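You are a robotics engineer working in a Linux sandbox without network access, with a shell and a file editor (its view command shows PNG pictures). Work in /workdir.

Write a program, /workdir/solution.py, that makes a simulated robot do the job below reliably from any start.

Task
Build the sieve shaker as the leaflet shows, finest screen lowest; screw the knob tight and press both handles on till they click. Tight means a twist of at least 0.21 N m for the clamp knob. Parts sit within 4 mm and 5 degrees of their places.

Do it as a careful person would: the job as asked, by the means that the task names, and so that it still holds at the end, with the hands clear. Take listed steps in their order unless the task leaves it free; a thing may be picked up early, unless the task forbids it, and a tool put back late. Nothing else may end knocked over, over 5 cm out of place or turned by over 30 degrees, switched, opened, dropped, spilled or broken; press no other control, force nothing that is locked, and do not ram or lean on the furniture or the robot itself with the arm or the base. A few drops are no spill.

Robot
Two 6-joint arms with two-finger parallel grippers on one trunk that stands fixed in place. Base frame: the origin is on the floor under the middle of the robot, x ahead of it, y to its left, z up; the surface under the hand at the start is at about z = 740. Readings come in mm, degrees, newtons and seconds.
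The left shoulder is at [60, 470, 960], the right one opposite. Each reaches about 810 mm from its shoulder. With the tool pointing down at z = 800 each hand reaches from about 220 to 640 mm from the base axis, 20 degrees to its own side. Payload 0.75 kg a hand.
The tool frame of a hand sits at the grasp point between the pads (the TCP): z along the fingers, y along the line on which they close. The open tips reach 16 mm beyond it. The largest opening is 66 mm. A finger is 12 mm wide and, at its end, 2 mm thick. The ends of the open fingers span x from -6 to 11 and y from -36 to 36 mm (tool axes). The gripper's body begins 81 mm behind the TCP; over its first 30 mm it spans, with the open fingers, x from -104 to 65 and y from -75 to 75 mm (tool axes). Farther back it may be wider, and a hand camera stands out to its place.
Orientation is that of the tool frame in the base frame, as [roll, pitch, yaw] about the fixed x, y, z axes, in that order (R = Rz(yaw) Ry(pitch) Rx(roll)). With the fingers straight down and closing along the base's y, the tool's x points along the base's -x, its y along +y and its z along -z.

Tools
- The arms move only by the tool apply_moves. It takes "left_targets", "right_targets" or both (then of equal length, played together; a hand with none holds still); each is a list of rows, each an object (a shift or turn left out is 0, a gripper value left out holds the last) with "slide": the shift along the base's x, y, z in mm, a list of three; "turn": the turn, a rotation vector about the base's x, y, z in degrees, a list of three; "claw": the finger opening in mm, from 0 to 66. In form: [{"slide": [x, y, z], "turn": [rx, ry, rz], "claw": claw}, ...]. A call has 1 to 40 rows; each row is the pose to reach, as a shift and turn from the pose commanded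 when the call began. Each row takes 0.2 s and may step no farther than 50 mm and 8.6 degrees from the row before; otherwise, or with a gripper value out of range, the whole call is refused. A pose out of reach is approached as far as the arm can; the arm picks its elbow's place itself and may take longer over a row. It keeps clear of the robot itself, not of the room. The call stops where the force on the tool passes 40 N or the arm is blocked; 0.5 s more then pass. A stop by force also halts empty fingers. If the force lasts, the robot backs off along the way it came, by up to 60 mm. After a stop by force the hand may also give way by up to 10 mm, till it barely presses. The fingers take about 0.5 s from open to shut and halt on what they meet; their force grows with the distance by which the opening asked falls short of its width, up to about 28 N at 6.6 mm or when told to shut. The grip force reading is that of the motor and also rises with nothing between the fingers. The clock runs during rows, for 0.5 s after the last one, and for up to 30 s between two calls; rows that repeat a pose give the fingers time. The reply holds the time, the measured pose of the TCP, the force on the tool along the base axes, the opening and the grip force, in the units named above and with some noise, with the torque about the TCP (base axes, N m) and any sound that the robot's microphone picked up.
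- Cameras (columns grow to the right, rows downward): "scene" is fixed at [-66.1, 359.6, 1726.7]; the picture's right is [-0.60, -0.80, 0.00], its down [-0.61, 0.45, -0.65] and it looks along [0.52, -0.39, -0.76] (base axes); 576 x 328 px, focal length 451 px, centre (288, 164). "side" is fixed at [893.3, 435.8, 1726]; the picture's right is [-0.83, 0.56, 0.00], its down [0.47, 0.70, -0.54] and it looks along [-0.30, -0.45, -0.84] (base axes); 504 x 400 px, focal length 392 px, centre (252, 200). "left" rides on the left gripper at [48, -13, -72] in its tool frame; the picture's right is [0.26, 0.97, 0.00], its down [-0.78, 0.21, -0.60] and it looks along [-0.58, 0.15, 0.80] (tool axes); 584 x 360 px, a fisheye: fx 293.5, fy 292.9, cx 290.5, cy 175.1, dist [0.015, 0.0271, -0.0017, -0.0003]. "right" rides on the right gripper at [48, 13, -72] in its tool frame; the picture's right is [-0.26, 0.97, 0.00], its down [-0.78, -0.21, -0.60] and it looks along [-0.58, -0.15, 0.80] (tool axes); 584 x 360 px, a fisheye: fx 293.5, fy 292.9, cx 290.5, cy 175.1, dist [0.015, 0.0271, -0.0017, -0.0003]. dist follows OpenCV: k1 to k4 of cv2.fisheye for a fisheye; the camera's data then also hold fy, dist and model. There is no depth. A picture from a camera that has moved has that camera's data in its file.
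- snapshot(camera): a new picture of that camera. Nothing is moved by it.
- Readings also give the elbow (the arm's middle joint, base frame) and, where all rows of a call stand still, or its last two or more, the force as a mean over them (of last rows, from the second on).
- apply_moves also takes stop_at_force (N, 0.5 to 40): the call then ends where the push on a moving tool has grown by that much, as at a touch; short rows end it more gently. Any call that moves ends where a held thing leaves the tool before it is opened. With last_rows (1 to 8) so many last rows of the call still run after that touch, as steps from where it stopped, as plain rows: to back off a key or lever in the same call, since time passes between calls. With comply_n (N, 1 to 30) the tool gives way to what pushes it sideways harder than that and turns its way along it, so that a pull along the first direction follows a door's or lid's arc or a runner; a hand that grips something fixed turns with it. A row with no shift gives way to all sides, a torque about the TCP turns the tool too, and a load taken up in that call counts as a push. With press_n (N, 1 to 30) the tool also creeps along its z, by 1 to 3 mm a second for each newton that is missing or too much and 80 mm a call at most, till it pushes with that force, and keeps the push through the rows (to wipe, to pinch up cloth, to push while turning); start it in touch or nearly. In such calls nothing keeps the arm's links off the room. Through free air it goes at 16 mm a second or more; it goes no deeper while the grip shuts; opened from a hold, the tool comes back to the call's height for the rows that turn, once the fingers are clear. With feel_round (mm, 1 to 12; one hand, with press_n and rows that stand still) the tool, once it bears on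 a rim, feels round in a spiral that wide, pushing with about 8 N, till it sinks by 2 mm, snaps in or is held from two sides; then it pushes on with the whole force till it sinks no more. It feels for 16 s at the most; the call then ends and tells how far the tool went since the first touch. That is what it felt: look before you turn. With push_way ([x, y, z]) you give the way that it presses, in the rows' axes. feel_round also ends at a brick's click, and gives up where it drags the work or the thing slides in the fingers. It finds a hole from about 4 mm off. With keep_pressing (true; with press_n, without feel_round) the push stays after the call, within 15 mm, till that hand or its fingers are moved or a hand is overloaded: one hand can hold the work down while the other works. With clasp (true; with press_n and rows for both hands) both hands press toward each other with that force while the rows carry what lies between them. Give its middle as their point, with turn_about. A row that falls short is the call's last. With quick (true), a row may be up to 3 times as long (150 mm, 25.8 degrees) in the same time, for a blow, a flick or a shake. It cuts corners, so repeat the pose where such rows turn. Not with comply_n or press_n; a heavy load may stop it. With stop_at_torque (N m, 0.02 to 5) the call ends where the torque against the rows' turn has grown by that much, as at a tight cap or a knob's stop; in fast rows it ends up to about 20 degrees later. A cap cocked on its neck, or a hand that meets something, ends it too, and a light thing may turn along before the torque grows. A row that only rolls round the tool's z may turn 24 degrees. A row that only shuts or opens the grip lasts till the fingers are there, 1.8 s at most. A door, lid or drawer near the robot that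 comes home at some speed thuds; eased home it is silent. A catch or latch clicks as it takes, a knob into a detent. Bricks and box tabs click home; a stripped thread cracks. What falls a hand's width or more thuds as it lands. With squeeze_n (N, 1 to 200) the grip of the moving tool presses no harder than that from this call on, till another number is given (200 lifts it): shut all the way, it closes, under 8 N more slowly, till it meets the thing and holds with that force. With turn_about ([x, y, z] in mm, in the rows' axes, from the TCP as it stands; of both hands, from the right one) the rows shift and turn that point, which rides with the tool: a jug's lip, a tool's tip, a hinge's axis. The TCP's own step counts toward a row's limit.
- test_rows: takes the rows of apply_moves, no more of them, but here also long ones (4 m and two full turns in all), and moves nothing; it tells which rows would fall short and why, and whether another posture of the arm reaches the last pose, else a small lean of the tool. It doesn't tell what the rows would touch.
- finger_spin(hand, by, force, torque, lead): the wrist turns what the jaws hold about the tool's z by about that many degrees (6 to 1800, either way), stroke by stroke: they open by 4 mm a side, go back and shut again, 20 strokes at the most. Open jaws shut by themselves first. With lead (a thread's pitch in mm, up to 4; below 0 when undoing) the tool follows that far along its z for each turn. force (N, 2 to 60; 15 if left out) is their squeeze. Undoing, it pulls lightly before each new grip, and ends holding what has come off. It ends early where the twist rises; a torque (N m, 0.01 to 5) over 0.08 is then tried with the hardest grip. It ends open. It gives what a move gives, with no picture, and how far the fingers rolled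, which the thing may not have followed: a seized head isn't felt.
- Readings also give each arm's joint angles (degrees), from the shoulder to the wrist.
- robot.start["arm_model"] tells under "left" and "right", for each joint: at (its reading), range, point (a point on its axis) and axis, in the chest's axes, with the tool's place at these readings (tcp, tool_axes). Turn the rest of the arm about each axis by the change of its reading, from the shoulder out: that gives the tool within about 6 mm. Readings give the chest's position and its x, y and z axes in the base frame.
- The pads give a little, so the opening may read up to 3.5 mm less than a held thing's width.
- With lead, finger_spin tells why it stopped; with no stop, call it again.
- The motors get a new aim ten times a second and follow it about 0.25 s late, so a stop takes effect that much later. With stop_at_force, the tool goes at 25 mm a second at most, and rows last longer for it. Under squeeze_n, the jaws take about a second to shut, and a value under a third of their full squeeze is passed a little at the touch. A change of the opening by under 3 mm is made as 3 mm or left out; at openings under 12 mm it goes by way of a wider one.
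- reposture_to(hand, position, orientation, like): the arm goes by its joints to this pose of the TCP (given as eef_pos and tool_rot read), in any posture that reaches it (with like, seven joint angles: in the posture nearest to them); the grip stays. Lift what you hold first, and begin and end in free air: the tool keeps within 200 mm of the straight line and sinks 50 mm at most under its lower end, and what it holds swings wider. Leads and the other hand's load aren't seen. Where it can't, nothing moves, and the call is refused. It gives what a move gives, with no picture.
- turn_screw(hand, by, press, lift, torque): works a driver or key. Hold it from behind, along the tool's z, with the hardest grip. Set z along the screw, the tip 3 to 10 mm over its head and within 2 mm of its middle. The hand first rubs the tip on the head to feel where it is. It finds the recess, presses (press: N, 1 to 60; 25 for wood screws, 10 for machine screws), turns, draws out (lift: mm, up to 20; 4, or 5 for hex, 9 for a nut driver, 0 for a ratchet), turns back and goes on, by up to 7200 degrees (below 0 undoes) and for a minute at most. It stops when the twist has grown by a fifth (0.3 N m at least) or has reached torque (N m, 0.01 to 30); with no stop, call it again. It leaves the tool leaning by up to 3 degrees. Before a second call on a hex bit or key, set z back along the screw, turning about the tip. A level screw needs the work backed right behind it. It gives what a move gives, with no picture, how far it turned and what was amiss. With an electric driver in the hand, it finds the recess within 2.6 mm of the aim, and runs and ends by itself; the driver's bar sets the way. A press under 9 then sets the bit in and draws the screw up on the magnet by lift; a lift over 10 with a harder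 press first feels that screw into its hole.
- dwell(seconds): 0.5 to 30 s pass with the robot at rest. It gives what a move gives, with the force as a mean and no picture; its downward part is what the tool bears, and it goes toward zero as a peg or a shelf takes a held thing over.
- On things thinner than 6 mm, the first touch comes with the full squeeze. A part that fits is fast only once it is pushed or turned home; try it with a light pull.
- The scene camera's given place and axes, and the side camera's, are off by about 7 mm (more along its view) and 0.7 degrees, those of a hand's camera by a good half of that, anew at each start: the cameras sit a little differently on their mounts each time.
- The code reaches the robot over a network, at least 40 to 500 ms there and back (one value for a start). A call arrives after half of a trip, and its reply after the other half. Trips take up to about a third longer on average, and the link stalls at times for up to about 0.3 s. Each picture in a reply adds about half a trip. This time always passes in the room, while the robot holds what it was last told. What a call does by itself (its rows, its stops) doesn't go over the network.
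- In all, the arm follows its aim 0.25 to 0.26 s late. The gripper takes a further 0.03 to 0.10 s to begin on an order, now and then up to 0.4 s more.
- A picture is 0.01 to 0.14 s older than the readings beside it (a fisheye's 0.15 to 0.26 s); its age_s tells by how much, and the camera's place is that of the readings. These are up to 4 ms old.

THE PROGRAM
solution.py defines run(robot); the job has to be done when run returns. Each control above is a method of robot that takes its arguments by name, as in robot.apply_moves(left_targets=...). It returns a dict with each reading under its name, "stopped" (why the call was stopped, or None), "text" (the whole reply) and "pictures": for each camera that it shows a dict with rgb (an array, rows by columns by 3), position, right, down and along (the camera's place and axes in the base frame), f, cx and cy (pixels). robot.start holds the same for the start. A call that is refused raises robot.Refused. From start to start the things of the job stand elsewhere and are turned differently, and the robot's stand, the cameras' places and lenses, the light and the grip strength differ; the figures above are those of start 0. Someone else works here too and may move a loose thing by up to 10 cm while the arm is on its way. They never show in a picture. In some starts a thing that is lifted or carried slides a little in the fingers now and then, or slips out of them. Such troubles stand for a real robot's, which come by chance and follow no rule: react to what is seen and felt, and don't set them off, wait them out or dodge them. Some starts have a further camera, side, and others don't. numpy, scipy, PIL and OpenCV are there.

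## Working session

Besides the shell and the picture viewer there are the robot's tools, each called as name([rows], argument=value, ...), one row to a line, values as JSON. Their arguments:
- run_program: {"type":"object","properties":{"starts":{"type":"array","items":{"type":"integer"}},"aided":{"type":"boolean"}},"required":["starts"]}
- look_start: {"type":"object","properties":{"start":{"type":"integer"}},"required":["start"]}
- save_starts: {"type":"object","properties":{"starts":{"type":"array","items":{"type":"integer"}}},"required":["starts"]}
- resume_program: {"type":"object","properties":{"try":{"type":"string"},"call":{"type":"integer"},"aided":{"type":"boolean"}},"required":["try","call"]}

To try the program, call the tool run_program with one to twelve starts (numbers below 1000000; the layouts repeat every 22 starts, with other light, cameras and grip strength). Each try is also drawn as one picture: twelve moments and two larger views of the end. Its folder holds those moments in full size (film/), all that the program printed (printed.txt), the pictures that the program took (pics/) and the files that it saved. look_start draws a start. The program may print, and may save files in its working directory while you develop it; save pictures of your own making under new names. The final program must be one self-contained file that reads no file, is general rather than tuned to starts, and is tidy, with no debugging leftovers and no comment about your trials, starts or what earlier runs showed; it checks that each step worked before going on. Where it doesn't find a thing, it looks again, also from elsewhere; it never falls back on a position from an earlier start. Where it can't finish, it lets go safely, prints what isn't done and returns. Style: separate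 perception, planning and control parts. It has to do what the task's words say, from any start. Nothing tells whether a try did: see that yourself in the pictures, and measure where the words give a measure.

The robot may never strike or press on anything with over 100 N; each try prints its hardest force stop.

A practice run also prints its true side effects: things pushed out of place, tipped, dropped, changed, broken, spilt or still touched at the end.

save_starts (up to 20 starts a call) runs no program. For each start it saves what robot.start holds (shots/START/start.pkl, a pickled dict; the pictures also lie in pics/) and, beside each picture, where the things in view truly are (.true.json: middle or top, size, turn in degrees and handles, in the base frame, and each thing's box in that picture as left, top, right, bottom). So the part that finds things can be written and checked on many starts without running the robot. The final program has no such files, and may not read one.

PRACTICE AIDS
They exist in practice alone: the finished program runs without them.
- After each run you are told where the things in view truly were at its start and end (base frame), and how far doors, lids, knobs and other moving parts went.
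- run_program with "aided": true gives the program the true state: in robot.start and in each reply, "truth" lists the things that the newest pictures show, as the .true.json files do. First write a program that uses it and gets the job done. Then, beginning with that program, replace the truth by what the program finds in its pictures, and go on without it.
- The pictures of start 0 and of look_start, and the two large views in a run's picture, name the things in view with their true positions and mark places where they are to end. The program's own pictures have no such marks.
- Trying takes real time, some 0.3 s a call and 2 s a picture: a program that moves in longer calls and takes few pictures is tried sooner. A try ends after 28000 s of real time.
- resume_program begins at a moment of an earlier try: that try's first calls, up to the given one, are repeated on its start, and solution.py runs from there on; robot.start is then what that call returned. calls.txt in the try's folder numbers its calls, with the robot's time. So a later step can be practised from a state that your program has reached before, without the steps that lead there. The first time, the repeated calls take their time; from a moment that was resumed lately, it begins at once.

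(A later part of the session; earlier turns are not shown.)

```bash
cd /workdir; cat src/c_perception.py
```

```text
# ======================================================================================
# Perception
# ======================================================================================

# Brightness, redness and yellowness (differences of logarithms) against the table's: mean and spread.
COLOURS = {"table": ((0, 0, 0), (0.28, 0.035, 0.055)),
           "board": ((0, 0.18, 0.24), (0.35, 0.04, 0.08)),
           "steel": ((0.25, -0.13, -0.1), (0.3, 0.04, 0.06)),
           "blue": ((0.2, -0.6, -0.62), (0.5, 0.18, 0.15)),
           "yellow": ((0.5, 0.03, 0.95), (0.4, 0.12, 0.35)),
           "red": ((-0.2, 0.7, -0.03), (0.5, 0.22, 0.1)),
           "green": ((0.3, -0.68, 0.31), (0.45, 0.14, 0.1)),
           "beech": ((0.35, 0.05, 0.21), (0.4, 0.06, 0.09)),
           "white": ((0.85, -0.13, -0.19), (0.2, 0.05, 0.08)),
           "black": ((-0.55, -0.14, -0.15), (0.4, 0.05, 0.08)),
           "walnut": ((-0.35, 0.14, 0.13), (0.35, 0.06, 0.08))}

# How far a pose may be off, as x, y, z and the turns about them.
ON_TABLE = np.array([5, 5, 0.7, 0.3, 0.3, 5])
IN_HAND = np.array([2.5, 2.5, 2.5, 3, 3, 5])
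KNOWN = np.array([1.5, 1.5, 0.7, 0.3, 0.3, 0.7])
ON_STACK = np.array([2.5, 2.5, 3, 2, 2, 5])
UNCALIBRATED = np.array([6, 6, 9, 3.5, 3.5, 5])


class View:
    """One picture from a hand camera, with the arm's joints at that time."""

    def __init__(self, picture, model, joints, opening):
        self.model, self.joints, self.opening = model, joints, opening
        self.focal = np.array([picture["f"], picture.get("fy", picture["f"])])
        self.centre = np.array([picture["cx"], picture["cy"]])
        self.bend = np.r_[np.array(picture["dist"], float)[::-1], 1.0]
        self.rgb = cv2.GaussianBlur(np.asarray(picture["rgb"], np.float32), (0, 0), 0.7)
        self.size = np.array(self.rgb.shape[1::-1])
        self.free = np.ones(self.rgb.shape[:2], np.uint8)
        self.table_tone = None
        self.forget()

    def forget(self):
        """Drops what was worked out from the picture, and takes the camera's pose anew from the arm's model."""
        self._edge_maps, self._likeness = {}, None
        self.update_pose()

    def update_pose(self):
        self.pose = self.model.camera_pose(self.joints)
        self.eye = self.pose[:3, 3]

    def lens(self, points):
        """The pixels of points given in the camera's frame."""
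        off_axis = np.maximum(np.hypot(points[..., 0], points[..., 1]), 1e-9)
        angle = np.minimum(np.arctan2(off_axis, points[..., 2]), 1.6)
        return points[..., :2] * (angle * np.polyval(self.bend, angle * angle) / off_axis)[..., None] * self.focal + self.centre

    def pixels(self, points):
        return self.lens((points - self.eye) @ self.pose[:3, :3])

    def pixels_and_normals(self, points, tangents):
        pixels = self.pixels(points)
        along = self.pixels(points + 0.05 * tangents) - pixels
        along /= np.maximum(np.linalg.norm(along, axis=-1, keepdims=True), 1e-9)
        return pixels, along[..., ::-1] * (-1, 1)

    def _cells(self, pixels):
        cells = np.clip(np.rint(pixels), 0, self.size - 1).astype(int)
        return cells[..., 1], cells[..., 0]

    def shows(self, pixels):
        return self.free[self._cells(pixels)] > 0

    def mask_robot(self, other_arm):
        """Marks the picture's rim, the hand's own fingers and the other arm's balls as unusable."""
        self.free[:] = 0
        self.free[2:-2, 2:-2] = 1
        for piece in (FINGER_OUTLINE[:, :2], FINGER_OUTLINE[:, 1:3], FINGER_OUTLINE[:, 2:]):
            for corners in both_fingers(piece.reshape(-1, 3), self.opening):
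                filled = np.linspace(corners[:, None], corners[None], 5).reshape(-1, 3)
                outline = cv2.convexHull(np.rint(self.lens(apply(inverse(self.model.seat()), filled))).astype(np.int32))
                cv2.fillConvexPoly(self.free, outline, 0)
        local = apply(inverse(self.pose), other_arm[:, :3])
        for point, pixel, radius in zip(local, self.lens(local), other_arm[:, 3]):
            if point[2] > 0:
                cv2.circle(self.free, tuple(int(c) for c in pixel), int(self.focal[0] * max(radius, 5) / norm(point)), 0, -1)
        self.free = cv2.erode(self.free, np.ones((5, 5), np.uint8))

    def tones(self):
        red, green, blue = np.log(self.rgb + 4).transpose(2, 0, 1)
        return np.dstack([green, red - green, green - blue])

    def table_tones(self):
        """The tones at places where the table is to be seen."""
        places = np.mgrid[340:720:8, -560:400:8, TABLE:TABLE + 1].reshape(3, -1).T
        pixels = self.pixels(places)
        return self.tones()[self._cells(pixels[self.shows(pixels)])]

    def likeness(self, colour, pixels):
        """How likely it is that the pixels have this colour rather than another."""
        if self._likeness is None:
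            tones = self.tones() - np.float32(self.table_tone)
            chances = {name: np.exp(-0.5 * (((tones - np.float32(mean)) / np.float32(spread)) ** 2).sum(2)) / np.float32(np.prod(spread))
                       for name, (mean, spread) in COLOURS.items()}
            total = sum(chances.values()) + 0.3
            self._likeness = {name: chance / total * self.free for name, chance in chances.items()}
        return self._likeness[colour][self._cells(pixels)]

    @staticmethod
    def _contrasts(rgb):
        return np.stack([rgb.mean(-1), 2 * (rgb[..., 0] - rgb[..., 1]), 2 * (rgb[..., 1] - rgb[..., 2])], -1)

    def edgeness(self, pixels, normals, blur):
        """From 0 to 1: how clearly an edge runs across these normals near these pixels."""
        if not self._edge_maps:
            image = self._contrasts(np.log(self.rgb + 25))
            dx, dy = (cv2.Sobel(image, cv2.CV_32F, *order, scale=1 / 8) for order in ((1, 0), (0, 1)))
            xx, xy, yy = (cv2.GaussianBlur((a * b).sum(2), (0, 0), 1.0) for a, b in ((dx, dx), (dx, dy), (dy, dy)))
            ways = [(np.cos(k * np.pi / 8), np.sin(k * np.pi / 8)) for k in range(8)]
            across = np.array([c * c * xx + 2 * c * s * xy + s * s * yy for c, s in ways], np.float32)
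            self._edge_maps[0] = np.maximum(3 * across - 2 * (xx + yy), 0) / (xx + yy + 0.03 ** 2) * self.free
        if blur not in self._edge_maps:
            self._edge_maps[blur] = np.array([cv2.GaussianBlur(layer, (0, 0), blur) for layer in self._edge_maps[0]])
        way = np.rint(np.arctan2(normals[..., 1], normals[..., 0]) * 8 / np.pi).astype(int) % 8
        return self._edge_maps[blur][(way, *self._cells(pixels))]

    def nearest_edges(self, pixels, normals, reach):
        """The offset along each normal of the best edge within reach, and a weight for it."""
        offsets = np.arange(-reach - 1, reach + 1.01, 0.5)
        profile = 0
        for aside in (-1, 0, 1):
            grid = np.float32((pixels + aside * normals[:, ::-1] * (-1, 1))[:, None] + normals[:, None] * offsets[:, None])
            profile = profile + cv2.remap(self.rgb, grid[..., 0], grid[..., 1], cv2.INTER_CUBIC, borderMode=cv2.BORDER_REPLICATE) / 3
        profile = self._contrasts(profile) / (profile.mean((1, 2), keepdims=True) + 25)
        slope = np.linalg.norm(profile[:, 2:] - profile[:, :-2], axis=2)
        before, here, after, offsets = slope[:, :-2], slope[:, 1:-1], slope[:, 2:], offsets[2:-2]
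        merit = np.where((here >= after) & (here > before), np.sqrt(here) * np.exp(-(offsets / reach) ** 2), 0)
        best = (np.arange(len(pixels)), merit.argmax(1))
        refined = 0.25 * (before - after)[best] / np.minimum((before - 2 * here + after)[best], -1e-9)
        return offsets[best[1]] + np.clip(refined, -0.5, 0.5), (merit[best] > 0) * here[best] / (here[best] + 0.04)


FINGER_EDGES = (((9.0, -0.1, 15.0), (-0.9, -0.1, 15.1), 4, 45), ((-0.9, -0.1, 15.1), (-21.7, 5.65, -41.9), 24, 33),
                ((8.6, 2.3, 15.35), (18.3, 23.1, -33.1), 24, 0), ((2.9, 2.0, -4.6), (10.4, 5.9, -42.3), 16, 45))


def measure_seat(model, views):
    """Finds how the camera sits on the hand from the fingers' edges in its pictures."""
    outlines = []
    for view in views:
        groups = [(line_points(*both_fingers(np.array([first, last]), view.opening)[finger], count))
                  for first, last, count, least_opening in FINGER_EDGES for finger in (0, 1)
                  if view.opening >= least_opening or (finger == 0) != (model.sign > 0)]
        outlines.append([np.vstack(part) for part in zip(*groups)])

    def project(view, outline, step):
        view.pose = pose(model.drawn_seat[:3, 3] + step[:3], turn(step[3:]) @ model.drawn_seat[:3, :3])
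        view.eye = view.pose[:3, 3]
        return view.pixels_and_normals(*outline)

    shifts = np.mgrid[-10:10.1, -10:10.1, -10:10.1].reshape(3, -1).T
    merit = -0.0003 * (shifts ** 2).sum(1)
    for view, (points, tangents) in zip(views, outlines):
        seen = project(view, (points - shifts[:, None], tangents), np.zeros(6))
        merit += view.edgeness(*seen, 3).mean(1) / len(views)
    step, spread = np.r_[shifts[merit.argmax()], 0, 0, 0], model.ERROR_SPREAD[model.SEAT]
    for reach in (8, 6, 4, 3, 2, 2):
        information, pull = np.diag(spread ** -2.0), -step / spread ** 2
        for view, outline in zip(views, outlines):
            pixels, normals = project(view, outline, step)
            offsets, weights = view.nearest_edges(pixels, normals, reach)
            weights = weights ** 2 / (1 + (5 * offsets / reach) ** 2) ** 2 * ((pixels > 4) & (pixels < view.size - 5)).all(1) / 4
            slopes = np.array([((project(view, outline, step + 0.01 * e)[0] - pixels) * normals).sum(1) / 0.01 for e in np.eye(6)])
            information, pull = information + (slopes * weights) @ slopes.T, pull + slopes @ (weights * offsets)
        step = step + np.linalg.solve(information, pull)
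    model.error[model.SEAT] = step
    for view in views:
        view.forget()


class Fit:
    """A pose found in a picture, with how well edges and colour bear it out."""

    def __init__(self, found, edges=0.0, colour=0.0, seen=0.0, information=None, pull=None):
        self.pose, self.edges, self.colour, self.seen = found, edges, colour, seen
        self.information, self.pull = information, pull

    @property
    def merit(self):
        return self.edges + 0.5 * self.colour


def visible_edges(view, members, frame, others):
    """Edge points and tangents, in the given frame, of a rigid group of (shape, pose in that frame)."""
    eye = apply(inverse(frame), view.eye)
    found = []
    for index, (shape, seat) in enumerate(members):
        points, tangents = shape.edges(apply(inverse(seat), eye))
        points, tangents = apply(seat, points), tangents @ seat[:3, :3].T
        keep = np.ones(len(points), bool)
        for other, (body, place) in enumerate(members):
            keep &= ~body.hides(apply(inverse(place), points), apply(inverse(place), eye), -0.25 if other == index else -0.1)
        found.append((points[keep], tangents[keep]))
    points, tangents = (np.vstack(part) for part in zip(*found))
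    world = apply(frame, points)
    keep = view.shows(view.pixels(world))
    for body, place in others:
        keep &= ~body.hides(apply(inverse(place), world), apply(inverse(place), view.eye), 1.0)
    return points[keep], tangents[keep], keep.mean()


def colour_match(view, thing, places, headings=None):
    """How much more the thing's colour shows on it than around it, were it standing at these places."""
    if headings is None:
        headings = np.degrees(np.arctan2(*(view.eye - places)[:, 1::-1].T))
    ahead = np.c_[np.cos(np.radians(headings)), np.sin(np.radians(headings)), np.zeros(len(places))]
    axes = np.stack([ahead, np.cross(UP, ahead), np.broadcast_to(UP, ahead.shape)], 1)
    shares = []
    for points, colours in ((thing.shape.skin, {thing.colour}), (thing.shape.around, {thing.colour, "white"})):
        pixels = view.pixels(places[:, None] + points @ axes)
        shares.append(sum(view.likeness(colour, pixels) for colour in colours).sum(1)
                      / np.maximum(view.shows(pixels).sum(1), 0.6 * len(points)))
    return shares[0] - shares[1]


def fit(view, thing, guess, spread, others=(), riders=(), search=True):
    """Fits a thing (with the things that ride on it) to a picture, starting from a guessed pose."""
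    members = [(thing.shape, np.eye(4))] + list(riders)
    frame = guess
    points, tangents, seen = visible_edges(view, members, frame, others)
    if len(points) < 12:
        return Fit(guess)
    if search:
        frame = nudged(guess, scatter_search(view, thing, guess, spread, points, tangents))
    pixel = norm(view.eye - frame[:3, 3]) / view.focal[0]
    for reach in (4, 3, 2, 1.5):
        reach *= max(1.0, 0.5 / pixel)
        points, tangents, seen = visible_edges(view, members, frame, others)
        if len(points) < 12:
            return Fit(guess)
        pixels, normals = view.pixels_and_normals(apply(frame, points), tangents @ frame[:3, :3].T)
        offsets, strengths = view.nearest_edges(pixels, normals, reach)
        shifts = np.array([((view.pixels(apply(frame, points + 0.01 * e)) - pixels) * normals).sum(1) / 0.01 for e in np.eye(3)]).T
        slopes = np.c_[shifts, np.radians(np.cross(points, shifts))]
        step, strayed = np.zeros(6), difference(guess, frame)
        for _ in range(3):
            left = offsets - slopes @ step
            weights = strengths ** 2 / (1 + (2.5 * left / reach) ** 2) ** 2 / max(1.0, 0.5 / pixel) ** 2
            information = (slopes.T * weights) @ slopes
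            step = np.linalg.solve(information + np.diag(spread ** -2.0), slopes.T @ (weights * offsets) - strayed / spread ** 2)
        frame = nudged(frame, step)
    pixels, normals = view.pixels_and_normals(apply(frame, points), tangents @ frame[:3, :3].T)
    heading = np.array([bearing(frame[:, 0])]) if thing.shape is BASE else None
    return Fit(frame, float(view.edgeness(pixels, normals, 0).mean()), float(colour_match(view, thing, frame[None, :3, 3], heading)[0]),
               seen, information, slopes.T @ (weights * (offsets - slopes @ step)))


def scatter_search(view, thing, guess, spread, points, tangents):
    """The nudge of the guess under which the edges and the colour agree best with the picture."""
    chance = np.random.default_rng(0)
    some = chance.permutation(len(points))[:120]
    points, tangents = points[some], tangents[some]
    spread = spread * [1, 1, 1, 1, 1, thing.shape.period > 0]
    best = np.zeros((1, 6))
    for blur, scale, count, keep in ((3, 1.2, 700, 14), (2, 0.35, 400, 6), (1.2, 0.12, 200, 1)):
        steps = np.vstack([best, best[chance.integers(len(best), size=count)] + chance.normal(size=(count, 6)) * spread * scale])
        axes = (guess[:3, :3] @ Rotation.from_rotvec(steps[:, 3:], degrees=True).as_matrix()).transpose(0, 2, 1)
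        places = apply(guess, steps[:, :3])
        merit = view.edgeness(*view.pixels_and_normals(places[:, None] + points @ axes, tangents @ axes), blur).mean(1)
        headings = bearing(guess[:, 0]) + steps[:, 5] if thing.shape is BASE else None
        merit += 0.15 * colour_match(view, thing, places, headings) - 0.002 * ((steps / np.maximum(spread, 1e-6)) ** 2).sum(1)
        best = steps[np.argsort(-merit)[:keep]]
    return best[0]


def candidates(view, thing, count, heights=(0,)):
    """Poses at these heights over the table at which the picture's colours suggest the thing."""
    pitch = 4 if thing.shape.radius < 30 else 12 if thing.shape is BASE else 7
    places = np.vstack([np.mgrid[290:880:pitch, -720:560:pitch, TABLE:TABLE + 1].reshape(3, -1).T + height * UP for height in heights])
    pixels = view.pixels(places + thing.shape.skin[:, 2].mean() * UP)
    places = places[(np.linalg.norm(places - view.eye, axis=1) < 680) & ((pixels > 0) & (pixels < view.size)).all(1)]
    if not len(places):
        return []
    if thing.shape is BASE:
        headings = np.arange(-180, 0, 10.0)
        merits = np.array([colour_match(view, thing, places, np.full(len(places), heading)) for heading in headings])
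        merit, headings = merits.max(0), headings[merits.argmax(0)]
    else:
        merit, headings = colour_match(view, thing, places), np.zeros(len(places))
    found = []
    while len(found) < count and merit.max() > 0.12:
        best = merit.argmax()
        found.append(pose(places[best], about_z(headings[best])))
        merit[np.linalg.norm(places - places[best], axis=1) < max(thing.shape.radius, 30)] = 0
    return found


class Sighting:
    """Where a thing lay relative to a hand camera, kept for calibrating the arm."""

    def __init__(self, view, thing, found):
        self.model, self.joints = view.model, view.joints
        self.stay, self.turns = (thing, thing.moves), thing.shape is BASE
        information = found.information + np.diag(np.array([30, 30, 30, 8, 8, 8.0]) ** -2)
        self.seen = inverse(view.pose) @ nudged(found.pose, np.linalg.solve(information, found.pull))
        slack = 0.4 + 0.002 * norm(self.seen[:3, 3])
        covariance = 2 * np.linalg.inv(information) + np.diag(np.array([slack] * 3 + [0.35] * 3) ** 2)
        self.whiten = np.linalg.cholesky(np.linalg.inv(covariance)).T

    def misfit(self, camera, stand):
        """The weighted gap to a thing that stands on the table at x, y and heading."""
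        found = camera @ self.seen
        heading = bearing(found[:, 0])
        heading += wrapped(stand[2] - heading, 180) if self.turns else 0
        return self.whiten @ difference(found, pose((stand[0], stand[1], TABLE), about_z(heading)))


def calibrate(models, sightings, rounds):
    """Fits the arms' errors so that all sightings put each thing at one place, flat on the table."""
    count = ArmModel.SEAT.start
    stays = {stay: index for index, stay in enumerate(dict.fromkeys(sighting.stay for sighting in sightings))}
    stands = np.zeros((len(stays), 3))
    for stay, index in stays.items():
        seen = [s.model.camera_pose(s.joints) @ s.seen for s in sightings if s.stay == stay]
        stands[index] = *np.median([found[:2, 3] for found in seen], 0), bearing(seen[-1][:, 0])
    spread = np.r_[np.tile(ArmModel.ERROR_SPREAD[:count], len(models)), np.full(stands.size, 1e3)]
    for remaining in range(rounds, 0, -1):
        information = np.diag(spread ** -2.0)
        pull = -np.r_[np.concatenate([model.error[:count] for model in models]), np.zeros(stands.size)] / spread ** 2
        cameras = {}
        for s in sightings:
            if id(s.joints) not in cameras:
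                tweaks = np.vstack([0 * s.model.error, 0.01 * np.eye(len(s.model.error))[:count]])
                cameras[id(s.joints)] = [s.model.camera_pose(s.joints, s.model.error + tweak) for tweak in tweaks]
            camera, *tweaked = cameras[id(s.joints)]
            stand = stands[stays[s.stay]]
            gap = s.misfit(camera, stand)
            slopes = (np.array([s.misfit(other, stand) for other in tweaked] + [s.misfit(camera, stand + e) for e in 0.01 * np.eye(3)]) - gap) / 0.01
            cells = np.r_[models.index(s.model) * count + np.arange(count), len(models) * count + 3 * stays[s.stay] + np.arange(3)]
            weight = 1 / (1 + gap @ gap / (3.0 * remaining) ** 2)
            information[np.ix_(cells, cells)] += weight * slopes @ slopes.T
            pull[cells] -= weight * slopes @ gap
        step = np.linalg.solve(information, pull)
        for index, model in enumerate(models):
            model.error[:count] += step[index * count:(index + 1) * count]
        stands += step[len(models) * count:].reshape(-1, 3)


def upright(frame, height=TABLE):
    return pose((frame[0, 3], frame[1, 3], height), about_z(bearing(frame[:, 0])))


class World:
    """What the hand cameras have shown of the parts."""

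    CELL = 5.0
    CORNER = np.array([200.0, -800.0])

    def __init__(self, models):
        self.models = models
        self.base = Thing("base", BASE, "board")
        self.screens = [Thing(f"{grade} screen", SCREEN, colour)
                        for grade, colour in (("fine", "blue"), ("medium", "yellow"), ("coarse", "red"))]
        self.cover, self.pan = Thing("cover", COVER, "green"), Thing("pan", PAN, "steel")
        self.hoops = [Thing("hoop", HOOP, "beech") for _ in range(3)]
        self.washer, self.knob = Thing("washer", WASHER, "white"), Thing("knob", KNOB, "black")
        self.handles = [Thing("handle", HANDLE, "walnut") for _ in range(2)]
        self.things = [*self.screens, self.cover, self.base, *self.hoops, self.pan, self.washer, self.knob, *self.handles]
        self.sightings = []
        self.table_tones = {}
        self.leaflet_distance = np.full((160, 300), 1e3, np.float32)

    def located(self, besides=()):
        return [thing for thing in self.things if thing.pose is not None and thing not in besides]

    def riders(self):
        return [thing for thing in self.things if thing.on_base is not None]

    def put(self, thing, frame):
        """Notes a thing's pose; one that lies elsewhere than before has been moved."""
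        if thing.pose is not None and norm(thing.place - frame[:3, 3]) > 7:
            thing.moves += 1
        thing.pose = frame
        if thing is self.base:
            for rider in self.riders():
                rider.pose = frame @ rider.on_base

    def attach(self, thing, on_base):
        thing.on_base, thing.pose = on_base, self.base.pose @ on_base

    @staticmethod
    def lift(thing):
        """Notes that a thing has gone into a hand."""
        thing.pose = thing.on_base = None
        thing.moves += 1

    def fit(self, view, thing, guess, spread, search=True, held=()):
        """Fits a thing, allowing for what hides it; the base is fitted with all that is on it."""
        riders = self.riders() if thing is self.base else []
        others = [(other.shape, other.pose) for other in self.located([thing] + riders)] + list(held)
        spread = spread * [1, 1, 1, 1, 1, 4 if thing is self.knob else 1]
        return fit(view, thing, guess, spread, others, [(rider.shape, rider.on_base) for rider in riders], search)

    @staticmethod
    def credible(thing, found, least_seen=0.3):
        plain = thing.shape in (PAN, KNOB, BASE)
        return found.seen >= least_seen and found.edges >= (0.33 if plain else 0.42) and found.merit >= (0.5 if plain else 0.6)

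    def accept(self, view, thing, found):
        self.put(thing, upright(found.pose))
        if thing.shape.radius > 40 and found.seen > 0.55 and found.edges > 0.45:
            self.sightings.append(Sighting(view, thing, found))

    def track(self, view, thing):
        """Looks for a thing on the table near where it was; tells whether it is there."""
        found = self.fit(view, thing, upright(thing.pose), ON_TABLE)
        if self.credible(thing, found):
            self.accept(view, thing, found)
        return self.credible(thing, found)

    def is_taken(self, thing, frame):
        """Whether another thing is known to stand where this one would."""
        core = apply(frame, np.vstack([ring_points(0.5 * min(thing.shape.radius, 60), 5, 8)[0], [(0, 0, 5)]]))
        return any((other.shape.distance(apply(inverse(other.pose), core)) < 0).any()
                   or norm(other.place - frame[:3, 3]) < min(other.shape.radius, 55) for other in self.located([thing]))

    def search(self, views, thing):
        """Looks for a thing all over these pictures; the place that most of them agree on wins."""
        hits = []
        for view in views:
            guesses = [guess for guess in candidates(view, thing, 7) if not self.is_taken(thing, guess)]
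            for guess in guesses[:3]:
                found = self.fit(view, thing, guess, ON_TABLE)
                if self.credible(thing, found, 0.5) and not self.is_taken(thing, found.pose) and self.leaflet_gap(found.pose[:2, 3]) > 0:
                    hits.append((view, found))
        groups = [dict(hit for hit in hits if norm(hit[1].pose[:2, 3] - centre.pose[:2, 3]) < 7) for _, centre in hits]
        if not groups:
            return False
        group = max(groups, key=lambda group: sum(found.merit ** 3 * found.seen for found in group.values()))
        for view, found in sorted(group.items(), key=lambda hit: hit[1].seen / norm(hit[0].eye - hit[1].pose[:3, 3])):
            self.accept(view, thing, found)
        return True

    def first_calibration(self, views):
        """Calibrates the arms on the brightly coloured discs, which can be found while the cameras are far off."""
        for model in self.models:
            own = [view for view in views if view.model is model]
            self.table_tones[model] = np.median(np.vstack([view.table_tones() for view in own]), 0)
        for view in views:
            view.table_tone = self.table_tones[view.model]
            for thing in self.screens + [self.cover]:
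                fits = [fit(view, thing, guess, UNCALIBRATED) for guess in candidates(view, thing, 2, range(-54, 55, 18))]
                found = max(fits, key=lambda found: found.merit, default=Fit(None))
                if found.seen > 0.6 and found.edges > 0.52 and found.colour > 0.5:
                    self.sightings.append(Sighting(view, thing, found))
        self.recalibrate(views, 5)

    def recalibrate(self, views=(), rounds=2):
        if self.sightings:
            calibrate(self.models, self.sightings, rounds)
        for view in views:
            view.update_pose()

    def map_leaflet(self, views):
        """Marks the ground that shows as white paper in most of the pictures."""
        cells = np.indices(self.leaflet_distance.shape).transpose(1, 2, 0) * self.CELL + self.CORNER
        places = np.dstack([cells, np.full(cells.shape[:2], TABLE)])
        paper = shown = 0
        for view in views:
            pixels = view.pixels(places)
            paper, shown = paper + view.likeness("white", pixels), shown + view.shows(pixels)
        covered = cv2.morphologyEx(np.uint8((paper > 0.6 * shown) & (shown > 1)), cv2.MORPH_CLOSE, np.ones((5, 5), np.uint8))
        count, labels, stats, _ = cv2.connectedComponentsWithStats(covered * (cells[..., 0] > 600).astype(np.uint8))
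        if count > 1:
            ground = np.ones(covered.shape, np.uint8)
            cv2.fillConvexPoly(ground, cv2.convexHull(cv2.findNonZero(np.uint8(labels == 1 + stats[1:, cv2.CC_STAT_AREA].argmax()))), 0)
            self.leaflet_distance = self.CELL * cv2.distanceTransform(ground, cv2.DIST_L2, 5)

    def leaflet_gap(self, points):
        cells = np.clip(np.rint((points[..., :2] - self.CORNER) / self.CELL), 0, np.array(self.leaflet_distance.shape) - 1).astype(int)
        return self.leaflet_distance[cells[..., 0], cells[..., 1]]
```

```bash
cd /workdir; cat src/d_planning.py src/e_control.py
```

```text
# ======================================================================================
# Planning
# ======================================================================================

class Hold:
    """How a part is held: the tool's point `pad` meets it at `height`, and `aside` from its axis."""

    def __init__(self, pad, height, width, leans, aside=0.0):
        self.pad, self.height, self.width, self.leans, self.aside = np.array(pad, float), height, width, leans, aside
        self.opening = width + 20
        self.grips = list(itertools.product(leans, (-1, 1) if aside else (0,)))

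    def tool(self, place, heading, grip):
        lean, side = grip
        axes = tool_axes(heading, lean)
        return pose(place + self.height * UP + side * self.aside * direction(heading + 90) - axes @ self.pad, axes)


HOLDS = {PAN: Hold((4, 0, 7), 20.5, 20, (53, 56, 50, 44, 36)),
         SCREEN: Hold((4, 0, 7), 23, 22, (45, 52, 38, 58, 30)),
         COVER: Hold((4, 0, 7), 21.5, 31, (45, 52, 38, 58, 30)),
         HOOP: Hold((4, 0, 7), 21, 5.5, (45, 52, 38, 58, 30), aside=52.2),
         WASHER: Hold((6, 0, 11), 7, 28, (38, 45, 30, 20)),
         KNOB: Hold((0, 0, 9), 22, 33, (0, 20, 35, 48)),
         HANDLE: Hold((4, 0, 5), 36, 27, (45, 52, 38, 60, 30, 20))}
PEG_HOLD = Hold((4, 0, 9), BASE.PEG_TOP - 7, 8, (40, 30, 48, 20))
FINGERTIP_PRESS = Hold((4, 0, 15.3), HANDLE.height, -20, (0, 8, 16, 24))
STANDOFF = 70.0
LIFT = 30.0


class Socket:
    """A part's place on the rod or on a peg: the height of its foot there, and how deep its bore lies over its foot."""

    def __init__(self, seat, recess=0.0, centre=(0.0, 0.0), top=BASE.ROD_TOP):
        self.seat, self.entry, self.centre, self.top = seat, top - recess, centre, top

    def at(self, height):
        return np.array([*self.centre, height])


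Choice = collections.namedtuple("Choice", "cost heading")


def backed(tool, distance):
    return shifted(tool, -distance * tool[:3, 2])


def eased(model, first, last, step):
    """Joint readings, one a row, that go straight from the first to the last and slow down at the end."""
    ends = [model.read_pose(first + share * (last - first)) for share in np.linspace(0, 1, 5)]
    moves = np.array([difference(one, other) for one, other in zip(ends, ends[1:])])
    rows = 4 * max(np.linalg.norm(moves[:, :3], axis=1).max() / step, np.linalg.norm(moves[:, 3:], axis=1).max() / 6)
    time = np.linspace(0, 1, int(1.3 * max(rows, abs(last - first).max() / 10)) + 2)[1:]
    return list(first + (time - 0.5 * np.sin(2 * np.pi * time) / (2 * np.pi))[:, None] * (last - first))


class Planner:
    """Chooses holds, free spots, viewpoints and paths that keep clear of all that the world holds."""

    MARGIN = 25.0
    SCREWING_REACH = 525.0

    def __init__(self, world):
        self.world = world

    def gaps(self, balls, besides=(), other_arm=None):
        """For each set of balls, its clearance from the table, the leaflet, each near thing and the other arm."""
        points, radii = balls[..., :3], balls[..., 3]
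        distances = [points[..., 2] - TABLE, self.world.leaflet_gap(points) - 5]
        for thing in self.world.located(besides):
            if (np.linalg.norm(points[..., :2] - thing.place[:2], axis=-1) - radii).min() < thing.shape.radius + 80:
                distances.append(thing.shape.distance(apply(inverse(thing.pose), points)))
        if other_arm is not None:
            some = np.vstack([other_arm[other_arm[:, 3] > 1], other_arm[other_arm[:, 3] <= 1][::6]])
            distances.append((np.linalg.norm(points[..., None, :] - some[:, :3], axis=-1) - some[:, 3]).min(-1) - 20)
        return (np.array(distances) - radii).min(-1)

    def cost(self, model, tools, hand, besides=(), other_arm=None):
        """Zero where the arm reaches these poses with room all round; infinite where it cannot take them."""
        joints = [model.joints_for(tool) for tool in tools]
        room = min(model.room(stop) for stop in joints)
        if room < 0:
            return np.inf
        gaps = self.gaps(np.array([arm_balls(model, stop, hand) for stop in joints]), besides, other_arm).min(1)
        if gaps.min() < 0.5:
            return np.inf
        return (np.maximum(14 - gaps, 0) ** 2).sum() / 12 + max(12 - room, 0) ** 2 / 20

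    def choices(self, model, thing, place, rise=LIFT, grips=None, hold=None, flats=None):
        """For each grip, the best heading at which the hand can take or leave the thing here and raise it by so much."""
        hold = hold or HOLDS[thing.shape]
        hand = gripper_balls(model, hold.opening)
        ahead = bearing(place - model.shoulder)
        swings = np.arange(-80, 81, 10) if flats is None else wrapped(flats - ahead, 60) + np.arange(-120, 121, 60)
        best = {}
        for grip, swing in itertools.product(hold.grips if grips is None else grips, swings):
            tool = hold.tool(place, ahead + swing, grip)
            stops = [backed(tool, distance) for distance in (0, STANDOFF / 2, STANDOFF)]
            stops += [shifted(tool, height * UP) for height in np.arange(rise, 0, -35)]
            cost = self.cost(model, stops, hand, [thing]) + (swing / 40) ** 2 + 0.5 * hold.leans.index(grip[0])
            if cost < best.get(grip, (np.inf,))[0]:
                best[grip] = Choice(cost, ahead + swing)
        return best

    def picks(self, model, thing, grips=None):
        flats = bearing(thing.pose[:, 0]) + 90 if thing.shape is KNOB else None
        return self.choices(model, thing, thing.place, grips=grips, flats=flats)

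    def mounts(self, model, thing, socket):
        """The ways to lower the thing onto its socket; the knob has to lie along the wrist's roll."""
        seat = apply(self.world.base.pose, socket.at(socket.seat))
        return self.choices(model, thing, seat, socket.top + LIFT - socket.seat, [(0, 0)] if thing.shape is KNOB else None)

    @staticmethod
    def common_grip(takes, leaves):
        """The cheapest grip that serves at both ends, with its cost."""
        return min(((takes[grip].cost + leaves[grip].cost, grip) for grip in takes if grip in leaves), default=(np.inf, None))

    def free_spots(self, thing, near, keep_clear=()):
        """Places on the table with room for the thing, the roomier and the nearer to the given point first."""
        spots = np.mgrid[390:680:15, -600:400:15, TABLE:TABLE + 1].reshape(3, -1).T
        bodies = [(other.shape, other.pose) for other in self.world.located([thing])] + list(keep_clear)
        room = np.min([self.world.leaflet_gap(spots)] + [shape.distance(apply(inverse(frame), spots + 5 * UP)) for shape, frame in bodies], 0)
        room -= thing.shape.radius
        penalty = np.linalg.norm(spots[:, :2] - near[:2], axis=1) + 4 * np.maximum(45 - room, 0)
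        penalty[room < 10] = np.inf
        while np.isfinite(penalty.min()):
            spot = spots[penalty.argmin()]
            yield spot
            penalty[np.linalg.norm(spots - spot, axis=1) < 25] = np.inf

    def shift(self, model, thing, taker, wanted, keep_clear=()):
        """How one arm can set the thing where the taker gets it with a wanted grip: cost, grip and spot."""
        takes, found = self.picks(model, thing), []
        near = (model.shoulder + taker.shoulder) / 2 + ((340, 60, 0) if model is not taker else (400, 150 * model.sign, 0))
        for spot in itertools.islice(self.free_spots(thing, near, keep_clear), 14 if takes else 0):
            cost, grip = self.common_grip(takes, self.choices(model, thing, spot, grips=list(takes)))
            if grip is not None:
                cost += self.common_grip(self.choices(taker, thing, spot, grips=list(wanted)), wanted)[0]
            if np.isfinite(cost):
                found.append((cost, grip, spot))
            if len(found) == 3:
                break
        return min(found, key=lambda way: way[0], default=(np.inf, None, None))

    def viewpoints(self, model, target, distance, dip, other_arm):
        """Poses from which the hand's camera looks down at the target between the open fingers."""
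        hand = gripper_balls(model, 66)
        for swing in (0, 25, -25, 50, -50):
            heading = bearing(target - model.shoulder) + swing
            sight = about_z(heading) @ about_y(dip)[:, 0]
            axes = tool_axes(heading + 9 * model.sign, 62 - dip)
            tools = [pose(target - (distance + more) * sight - axes @ model.seat()[:3, 3], axes) for more in range(0, 300, 30)]
            yield from itertools.islice((tool for tool in tools if self.cost(model, [tool], hand, (), other_arm) < 3), 1)

    @staticmethod
    def raised(model, joints, height):
        """The joints that hold the tool at least this high, drawn toward the shoulder as far as need be."""
        tool = model.true_pose(joints)
        inward = -direction(bearing(tool[:3, 3] - model.shoulder))
        for back in range(0, 160, 20):
            found = model.joints_for(shifted(tool, max(height - tool[2, 3], 0) * UP + back * inward))
            if model.room(found) > 2:
                return found
        return joints

    def route(self, model, start, goal, hand, other_arm, step):
        """Rows of joints from start to goal with a margin all round, or None; near its ends the margin may be less."""
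        def spare(stops):
            path = np.array([start] + [joints for first, last in zip(stops, stops[1:]) for joints in eased(model, first, last, 20)])
            balls = np.array([arm_balls(model, joints, hand) for joints in path])
            gaps = self.gaps(balls, (), other_arm)
            places = balls[:, 0, :3]
            needed = np.minimum(gaps[:, :1] - 1.5 + 0.25 * np.linalg.norm(places - places[0], axis=1),
                                gaps[:, -1:] - 1.5 + 0.25 * np.linalg.norm(places - places[-1], axis=1))
            return (gaps - np.minimum(needed, self.MARGIN)).min()

        def detours():
            yield []
            for height in (880, 940, 1000, 1050, 1100):
                up, over = self.raised(model, start, height), self.raised(model, goal, height)
                yield from ([up], [over], [up, over])
            chance = np.random.default_rng(0)
            for _ in range(40):
                up, over = (self.raised(model, end, chance.uniform(820, 1060)) for end in (start, goal))
                yield [up, np.clip((up + over) / 2 + chance.normal((0, -15, 10, 0, 0, 0), 14), model.LOW, model.HIGH), over]

        best = (-8, None)
        for vias in detours():
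            stops = [start, *vias, goal]
            best = max(best, (spare(stops), stops), key=lambda way: way[0])
            if best[0] >= 0:
                break
        if best[1] is None:
            return None
        return [joints for first, last in zip(best[1], best[1][1:]) for joints in eased(model, first, last, step)]

    def near_peg(self, model):
        base = self.world.base
        return min((apply(base.pose, [*peg, 0]) for peg in BASE.pegs), key=lambda peg: norm(peg - model.shoulder))

    def towed(self, peg, pull):
        """The poses through which the base trails when a peg is pulled along a line."""
        frame = self.world.base.pose
        on_base = apply(inverse(frame), peg)
        poses = []
        for share in np.linspace(0, 1, int(norm(pull) / 20) + 2)[1:]:
            tail = apply(frame, -on_base)
            axes = about_z(bearing(peg + share * pull - tail) - bearing(on_base))
            frame = pose(peg + share * pull - axes @ on_base, axes)
            poses.append(frame)
        return poses

    def tow(self, model):
        """How to pull the base to where an upright hand reaches the knob: hand poses, swept poses, things in the way."""
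        base = self.world.base
        peg, hand = self.near_peg(model), gripper_balls(model, PEG_HOLD.opening)
        loose = self.world.located([base] + self.world.riders())
        outline = BASE.edges(UP * 1e4)[0][:, :2]
        outline = np.c_[outline, np.full(len(outline), 5)]
        ways = []
        for end in np.mgrid[440:660:20, -560:-200:20, TABLE:TABLE + 1].reshape(3, -1).T:
            swept = self.towed(peg, end - peg)
            reach = norm((swept[-1][:3, 3] - model.shoulder)[:2])
            rim = np.array([apply(frame, outline) for frame in swept])
            if not 440 < reach < self.SCREWING_REACH or rim[..., 0].min() < 350:
                continue
            if self.world.leaflet_gap(rim).min() < 12 or self.world.leaflet_gap(swept[-1][:3, 3]) < 150:
                continue
            blocking = [thing for thing in loose if min(BASE.distance(apply(inverse(frame), thing.place + 5 * UP)) for frame in swept)
                        < thing.shape.radius + 14]
            askew = abs(wrapped(bearing(swept[-1][:, 0]) - bearing(swept[-1][:3, 3] - model.shoulder) - 90, 180))
            ways.append((10 * len(blocking) + askew / 8 + norm(end - peg) / 40, end, swept, blocking))
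        best = (np.inf, None, None, None)
        for penalty, end, swept, blocking in sorted(ways, key=lambda way: way[0])[:12]:
            for grip, swing in itertools.product(PEG_HOLD.grips, range(-30, 46, 15)):
                places = np.linspace(peg, end, len(swept) + 1)
                tools = [PEG_HOLD.tool(place, bearing(place - model.shoulder) + swing, grip) for place in places]
                cost = penalty + (swing / 40) ** 2 + self.cost(model, [tools[0], backed(tools[0], STANDOFF)], hand, blocking)
                if cost < best[0]:
                    cost += self.cost(model, tools[::2] + [backed(tools[-1], STANDOFF)], hand, blocking + [base] + self.world.riders())
                if cost < best[0]:
                    best = (cost, tools, swept, blocking)
        return best[1:]


# ======================================================================================
# Control: moving an arm
# ======================================================================================

class Trouble(Exception):
    """A step did not work."""


class Link:
    """Calls the robot and keeps its newest readings."""

    def __init__(self, robot):
        self.robot = robot
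        self.readings = robot.start
        self.clicks = 0

    def call(self, name, **arguments):
        try:
            self.readings = getattr(self.robot, name)(**arguments)
        except self.robot.Refused as refusal:
            raise Trouble(f"the robot refused {name}: {refusal}")
        self.clicks += any("heard" in line and ("snap" in line or "click" in line) for line in self.readings["text"].splitlines())
        return self.readings

    def picture(self, camera):
        return self.robot.snapshot(camera=camera)["pictures"][camera]


class Arm:
    """Moves one arm to true poses, allowing for the sag and the friction of its joints."""

    SAG = np.array([0.0, 0.135, 0.13, 0.6, 0.2, 0.0])
    FRICTION = np.array([0.08, 0.3, 0.3, 0.17, 0.18, 0.2])
    FRICTION_BY_LOAD = np.array([0.0, 0.05, 0.02, 0.0, 0.0, 0.0])

    def __init__(self, link, side):
        self.link, self.side = link, side
        self.model = ArmModel(side)
        self.aim = self.read_pose()
        self.aim_known = False
        self.load = self.load_grip = self.load_pose = None

    def reading(self, name):
        return self.link.readings[f"{self.side}_{name}"]

    def read_pose(self):
        return pose(self.reading("eef_pos"), Rotation.from_euler("xyz", self.reading("tool_rot"), degrees=True).as_matrix())

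    def joints(self):
        return self.model.read_joints(self.read_pose())

    def pose(self):
        return self.model.true_pose(self.joints())

    def width(self):
        return float(self.reading("width"))

    def holds(self):
        """Whether the fingers are still shut on their load."""
        return self.width() > 0.5 * HOLDS[self.load.shape].width - 1

    def twist(self):
        """The torque about the vertical that the hand meets, in N m."""
        return float(self.reading("wrist_torque")[2])

    def hand_balls(self, opening=None):
        """Balls in the tool's frame for the hand and for what it holds."""
        balls = gripper_balls(self.model, self.width() if opening is None else opening)
        if self.load is None:
            return balls
        shape = self.load.shape
        rims = np.vstack([ring_points(shape.radius - 2, height, int(6 + shape.radius / 3))[0] for height in (2, shape.height / 2)]
                         + [ring_points(0.6 * shape.radius, 2, 12)[0], [(0, 0, 2)]])
        return np.vstack([balls, np.c_[apply(self.load_pose, rims), np.full(len(rims), 2)]])

    def balls(self):
        return arm_balls(self.model, self.joints(), gripper_balls(self.model, self.width()))

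    def _aim_for(self, joints, sense, push=0.0):
        load = self.model.weight_torques(joints) + self.model.push_torques(joints, push * UP)
        lead = sense * (self.FRICTION + self.FRICTION_BY_LOAD * abs(load)) - self.SAG * load
        return self.model.read_pose(joints + lead)

    def anchor(self):
        """In free air: commands the present pose outright, since rows count from the commanded one."""
        if not self.aim_known:
            aim = self._aim_for(self.joints(), 0)
            self.link.call("reposture_to", hand=self.side, position=aim[:3, 3].tolist(), like=list(self.reading("joint angles")),
                           orientation=Rotation.from_matrix(aim[:3, :3]).as_euler("xyz", degrees=True).tolist())
            self.aim, self.aim_known = aim, True

    def lose_aim(self):
        self.aim, self.aim_known = self._aim_for(self.joints(), 0), False

    def send(self, aims, claw=None, **options):
        """Plays commanded poses, one a row."""
        for first in range(0, len(aims), 40):
            batch = aims[first:first + 40]
            rows = [{"slide": (aim[:3, 3] - self.aim[:3, 3]).tolist(), "turn": turn_of(aim[:3, :3] @ self.aim[:3, :3].T).tolist()}
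                    for aim in batch]
            if claw is not None:
                rows = [dict(row, claw=float(claw)) for row in rows]
            reply = self.link.call("apply_moves", **{self.side + "_targets": rows}, **options)
            if reply["stopped"]:
                self.lose_aim()
                raise Trouble(f"the {self.side} arm was stopped: {reply['stopped']}")
            self.aim, self.aim_known = batch[-1], self.aim_known and "out of reach" not in reply["text"]

    def follow(self, path, claw=None, rest=1, relax=False):
        """Runs through joint readings, one a row.  Relaxed, it ends with no strain against friction."""
        aims, previous, last_aim, sense = [], self.joints(), self.aim, np.zeros(6)
        for joints in path:
            # A joint has to be led by its friction; one that stands already right is left alone.
            moving = abs(joints - previous) > 0.03
            sense = np.where(moving, np.sign(joints - previous), sense)
            previous = np.where(moving, joints, previous)
            aim = self._aim_for(joints, sense)
            step = difference(last_aim, aim)
            pieces = int(np.ceil(max(norm(step[:3]) / 48, norm(step[3:]) / 8.2, 1)))
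            aims += [blend(last_aim, aim, (k + 1) / pieces) for k in range(pieces)]
            last_aim = aim
        self.send(aims + [last_aim] * rest + ([self._aim_for(path[-1], 0)] if relax else []), claw)

    def trace(self, tools, **options):
        """Runs through true poses, one a row; returns by how much it misses the last."""
        path = [self.model.joints_for(tool) for tool in tools]
        if min(self.model.room(joints) for joints in path) < -7:
            raise Trouble(f"the way leaves the {self.side} arm's reach")
        self.follow(path, **options)
        return self.pose()[:3, 3] - tools[-1][:3, 3]

    def glide(self, tool, step=14.0, **options):
        """Moves along a straight line."""
        here = self.pose()
        way = difference(here, tool)
        rows = int(max(norm(way[:3]) / step, norm(way[3:]) / 4)) + 1
        return self.trace([blend(here, tool, (k + 1) / rows) for k in range(rows)], **options)

    def settle(self, tool, step=14.0):
        """Goes to a pose in free air, and once more if it ends off it."""
        if norm(self.glide(tool, step, relax=True)) > 1.5:
            self.glide(tool, relax=True)

    def spiral(self, tool, first, last, radius, rows):
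        """Sinks from one height over the pose to another in widening circles, so that a part finds its way in."""
        share = np.arange(1, rows + 1) / rows
        radii = radius * np.minimum(1.15 * share, 1) * (share < 1)
        return self.trace([shifted(tool, radii[k] * direction(60 * k) + (first + (last - first) * share[k]) * UP) for k in range(rows)])

    def press(self, tool, forces):
        """Bears straight down at a pose with each of these forces in turn, one a row."""
        joints = self.model.joints_for(tool)
        self.send([self._aim_for(joints, 0, force) for force in forces])

    def roll(self, angle, step=23.5, **options):
        """Turns the last joint alone."""
        rows = int(abs(angle) / step) + 1
        self.send([self.aim @ pose(axes=about_z(angle * (k + 1) / rows)) for k in range(rows)], **options)

    def grip(self, opening, rows=2):
        self.send([self.aim] * rows, opening)
        return self.width()

    def let_go(self, opening):
        """Takes the strain off the arm where it stands, and opens the fingers."""
        self.follow([self.joints()], rest=0)
        self.grip(opening)
```

```bash
cd /workdir; cat src/f_skills.py
```

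```text
# ======================================================================================
# Control: looking, fetching and setting down
# ======================================================================================

class Handler:
    """Finds parts with the hand cameras and moves them about the table."""

    # Tool position, heading, lean and finger opening.
    SURVEY = {"left": [((350, 100, 990), -35, 15, 66), ((330, 190, 930), -60, 12, 50), ((440, 230, 970), -10, 14, 36),
                       ((430, 340, 930), -25, 25, 66), ((330, 330, 960), 5, 5, 50), ((300, 260, 900), -35, 30, 66)],
              "right": [((400, -400, 990), -15, 8, 66), ((470, -430, 930), 10, 22, 50), ((420, -300, 960), 35, 5, 36),
                        ((400, -200, 1000), 25, 18, 66), ((330, -130, 960), 55, 10, 50), ((340, -380, 900), 60, 25, 66)]}

    def __init__(self, robot):
        self.link = Link(robot)
        self.left, self.right = self.arms = [Arm(self.link, side) for side in ("left", "right")]
        self.world = World([arm.model for arm in self.arms])
        self.planner = Planner(self.world)

    def other(self, arm):
        return self.left if arm is self.right else self.right

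    def look(self, arm):
        view = View(self.link.picture(arm.side), arm.model, arm.joints(), arm.width())
        view.mask_robot(self.other(arm).balls())
        view.table_tone = self.world.table_tones.get(arm.model)
        return view

    def travel(self, arm, tool, claw=None):
        """Takes the hand to a pose along a planned path."""
        arm.anchor()
        goal = arm.model.joints_for(tool)
        if arm.model.room(goal) < -5:
            raise Trouble(f"a pose lies beyond the {arm.side} arm's reach")
        hand = arm.hand_balls(max(arm.width(), claw or 0))
        path = self.planner.route(arm.model, arm.joints(), goal, hand, self.other(arm).balls(), 28 if arm.load else 42)
        if path is None:
            raise Trouble(f"the {arm.side} arm has no free path")
        arm.follow(path, claw, relax=True)

    def park(self, arm):
        tool = pose((300, -410 * arm.model.sign, 1000), tool_axes(10 * arm.model.sign, 10))
        if norm(arm.pose()[:3, 3] - tool[:3, 3]) > 20:
            self.travel(arm, tool)

    def make_way(self, arm, *places):
        """Parks the other arm if it is near a place where this one is to work."""
        balls = self.other(arm).balls()
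        if min((np.linalg.norm(balls[:, :2] - place[:2], axis=1) - balls[:, 3]).min() for place in places) < 220:
            self.park(self.other(arm))

    def survey_views(self, arm):
        views = []
        for position, heading, lean, opening in self.SURVEY[arm.side]:
            self.travel(arm, pose(position, tool_axes(heading, lean)), opening)
            views.append(self.look(arm))
        return views

    def survey(self):
        """Calibrates both arms and finds the parts."""
        world, views = self.world, []
        for arm in self.arms:
            own, other_arm = self.survey_views(arm), self.other(arm).balls()
            self.park(arm)
            measure_seat(arm.model, own)
            for view in own:
                view.mask_robot(other_arm)
            views += own
        world.first_calibration(views)
        world.map_leaflet(views)
        for thing in world.things:
            if world.search(views, thing) and thing.shape.radius > 40:
                world.recalibrate(views)
        for thing in world.located():
            for view in sorted(views, key=lambda view: -norm(view.eye - thing.place))[-4:]:
                world.track(view, thing)

    def view_of(self, arm, target, distance, dip, skip=0):
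        """A picture of the target from one of the viewpoints that the arm can take, or None."""
        tools = list(itertools.islice(self.planner.viewpoints(arm.model, target, distance, dip, self.other(arm).balls()), skip + 1))
        if not tools:
            return None
        self.travel(arm, tools[-1], None if arm.load else 66)
        return self.look(arm)

    def find(self, thing):
        """Looks for a thing that is not where it was: first round its old place, then all over the table."""
        world, free = self.world, [arm for arm in self.arms if arm.load is None]
        if thing.pose is not None:
            arm = min(free, key=lambda arm: norm(thing.place - arm.model.shoulder))
            views = [self.view_of(arm, thing.place, 330, dip, skip) for skip, dip in ((0, 50), (1, 42))]
            if world.search([view for view in views if view], thing):
                return
        for arm in free:
            if self.other(arm).load is None:
                self.park(self.other(arm))
            if world.search(self.survey_views(arm), thing):
                return
        raise Trouble(f"the {thing.name} cannot be found")

    def approach(self, arm, thing, grip):
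        """Brings the open hand before a thing; returns the heading to take it with, or None if it lies elsewhere."""
        hold = HOLDS[thing.shape]
        choice = self.planner.picks(arm.model, thing, [grip]).get(grip)
        if choice is None:
            return None
        self.travel(arm, backed(hold.tool(thing.place, choice.heading, grip), STANDOFF), hold.opening)
        view, moves = self.look(arm), thing.moves
        if not self.world.track(view, thing) and not self.world.search([view], thing):
            self.find(thing)
            return None
        if thing.moves != moves:
            return None
        if thing.shape is KNOB:
            return choice.heading + wrapped(bearing(thing.pose[:, 0]) + 90 - choice.heading, 60)
        return choice.heading

    def take(self, arm, thing, heading, grip):
        """From before a thing: closes on it and lifts it."""
        hold = HOLDS[thing.shape]
        tool = hold.tool(thing.place, heading, grip)
        arm.settle(tool, step=10)
        width = arm.grip(0)
        if not hold.width - 5 < width < hold.width + 3.5:
            arm.grip(hold.opening)
            arm.glide(backed(tool, STANDOFF))
            raise Trouble(f"the fingers missed the {thing.name}")
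        arm.load, arm.load_grip, arm.load_pose = thing, grip, inverse(tool) @ pose(thing.place, about_z(heading - 90))
        self.world.lift(thing)
        arm.glide(shifted(tool, LIFT * UP))

    def pick(self, arm, thing, grip):
        """Picks a thing up; tells whether it lay where it was thought to."""
        self.make_way(arm, thing.place)
        heading = self.approach(arm, thing, grip)
        if heading is not None:
            self.take(arm, thing, heading, grip)
        return heading is not None

    @staticmethod
    def carrying(arm, place, heading):
        """The tool's pose that has the held thing upright at this place."""
        return pose(place, about_z(heading - 90)) @ inverse(arm.load_pose)

    def check_load(self, arm):
        """Measures how the held thing lies in the fingers; returns the picture."""
        thing = arm.load
        if not arm.holds():
            raise Trouble(f"the {thing.name} has left the fingers")
        view = self.look(arm)
        found = fit(view, thing, arm.pose() @ arm.load_pose, IN_HAND)
        self.note("load", d=difference(arm.pose() @ arm.load_pose, found.pose), e=(found.edges, found.seen), w=arm.width())
        if found.edges > 0.3:
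            arm.load_pose = inverse(arm.pose()) @ found.pose
        return view

    def release(self, arm):
        """Opens the fingers and draws them back."""
        thing, tool = arm.load, arm.pose()
        self.world.put(thing, tool @ arm.load_pose)
        arm.load = None
        arm.let_go(HOLDS[thing.shape].opening)
        arm.glide(backed(tool, STANDOFF), relax=True)

    def set_down(self, arm, spot, heading):
        thing = arm.load
        self.travel(arm, self.carrying(arm, spot + LIFT * UP, heading))
        self.check_load(arm)
        arm.trace([self.carrying(arm, spot + height * UP, heading) for height in (20, 10, 4, 1, -2)])
        self.release(arm)
        thing.pose = upright(thing.pose)
        if not self.world.track(self.look(arm), thing):
            self.find(thing)

    def shift(self, thing, wanted, keep_clear=()):
        """Sets a thing on a free spot where the right hand gets it with one of the wanted grips."""
        ways = [(*self.planner.shift(arm.model, thing, self.right.model, wanted, keep_clear), arm) for arm in self.arms]
        _, grip, spot, arm = min(ways, key=lambda way: way[0])
        if grip is None:
            raise Trouble(f"neither hand can take the {thing.name}")
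        self.make_way(arm, spot)
        if self.pick(arm, thing, grip):
            self.set_down(arm, spot, self.planner.choices(arm.model, thing, spot, grips=[grip])[grip].heading)

    def fetch(self, thing, wanted):
        """Gets a thing into the right hand with one of the wanted grips, which it returns."""
        for _ in range(8):
            if thing.pose is None:
                self.find(thing)
            grip = self.planner.common_grip(self.planner.picks(self.right.model, thing, list(wanted)), wanted)[1]
            if grip is None:
                self.shift(thing, wanted)
            elif self.pick(self.right, thing, grip):
                return grip
        raise Trouble(f"the {thing.name} could not be fetched")

    def recover(self):
        """After a mishap: frees both hands, with what they still hold set down on the table."""
        for arm in self.arms:
            thing = arm.load
            if thing is not None and not arm.holds():
                thing.pose, arm.load = upright(arm.pose() @ arm.load_pose), None
                arm.let_go(HOLDS[thing.shape].opening)
                arm.glide(backed(arm.pose(), 40))
                self.find(thing)
            elif thing is not None:
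                self.put_aside(arm)

    def put_aside(self, arm):
        thing, held = arm.load, arm.pose() @ arm.load_pose
        if norm((held[:3, 3] - self.world.base.place)[:2]) < 30 and held[2, 3] < TABLE + BASE.ROD_TOP + 10:
            arm.glide(shifted(arm.pose(), (TABLE + BASE.ROD_TOP + 20 - held[2, 3]) * UP), step=8)
        for spot in itertools.islice(self.planner.free_spots(thing, arm.model.shoulder + (400, 250 * arm.model.sign, 0)), 25):
            choice = self.planner.choices(arm.model, thing, spot, grips=[arm.load_grip]).get(arm.load_grip)
            if choice is not None:
                self.make_way(arm, spot)
                return self.set_down(arm, spot, choice.heading)
        raise Trouble(f"there is no room to set the {thing.name} down")

    def note(self, *a, **k):
        pass
```

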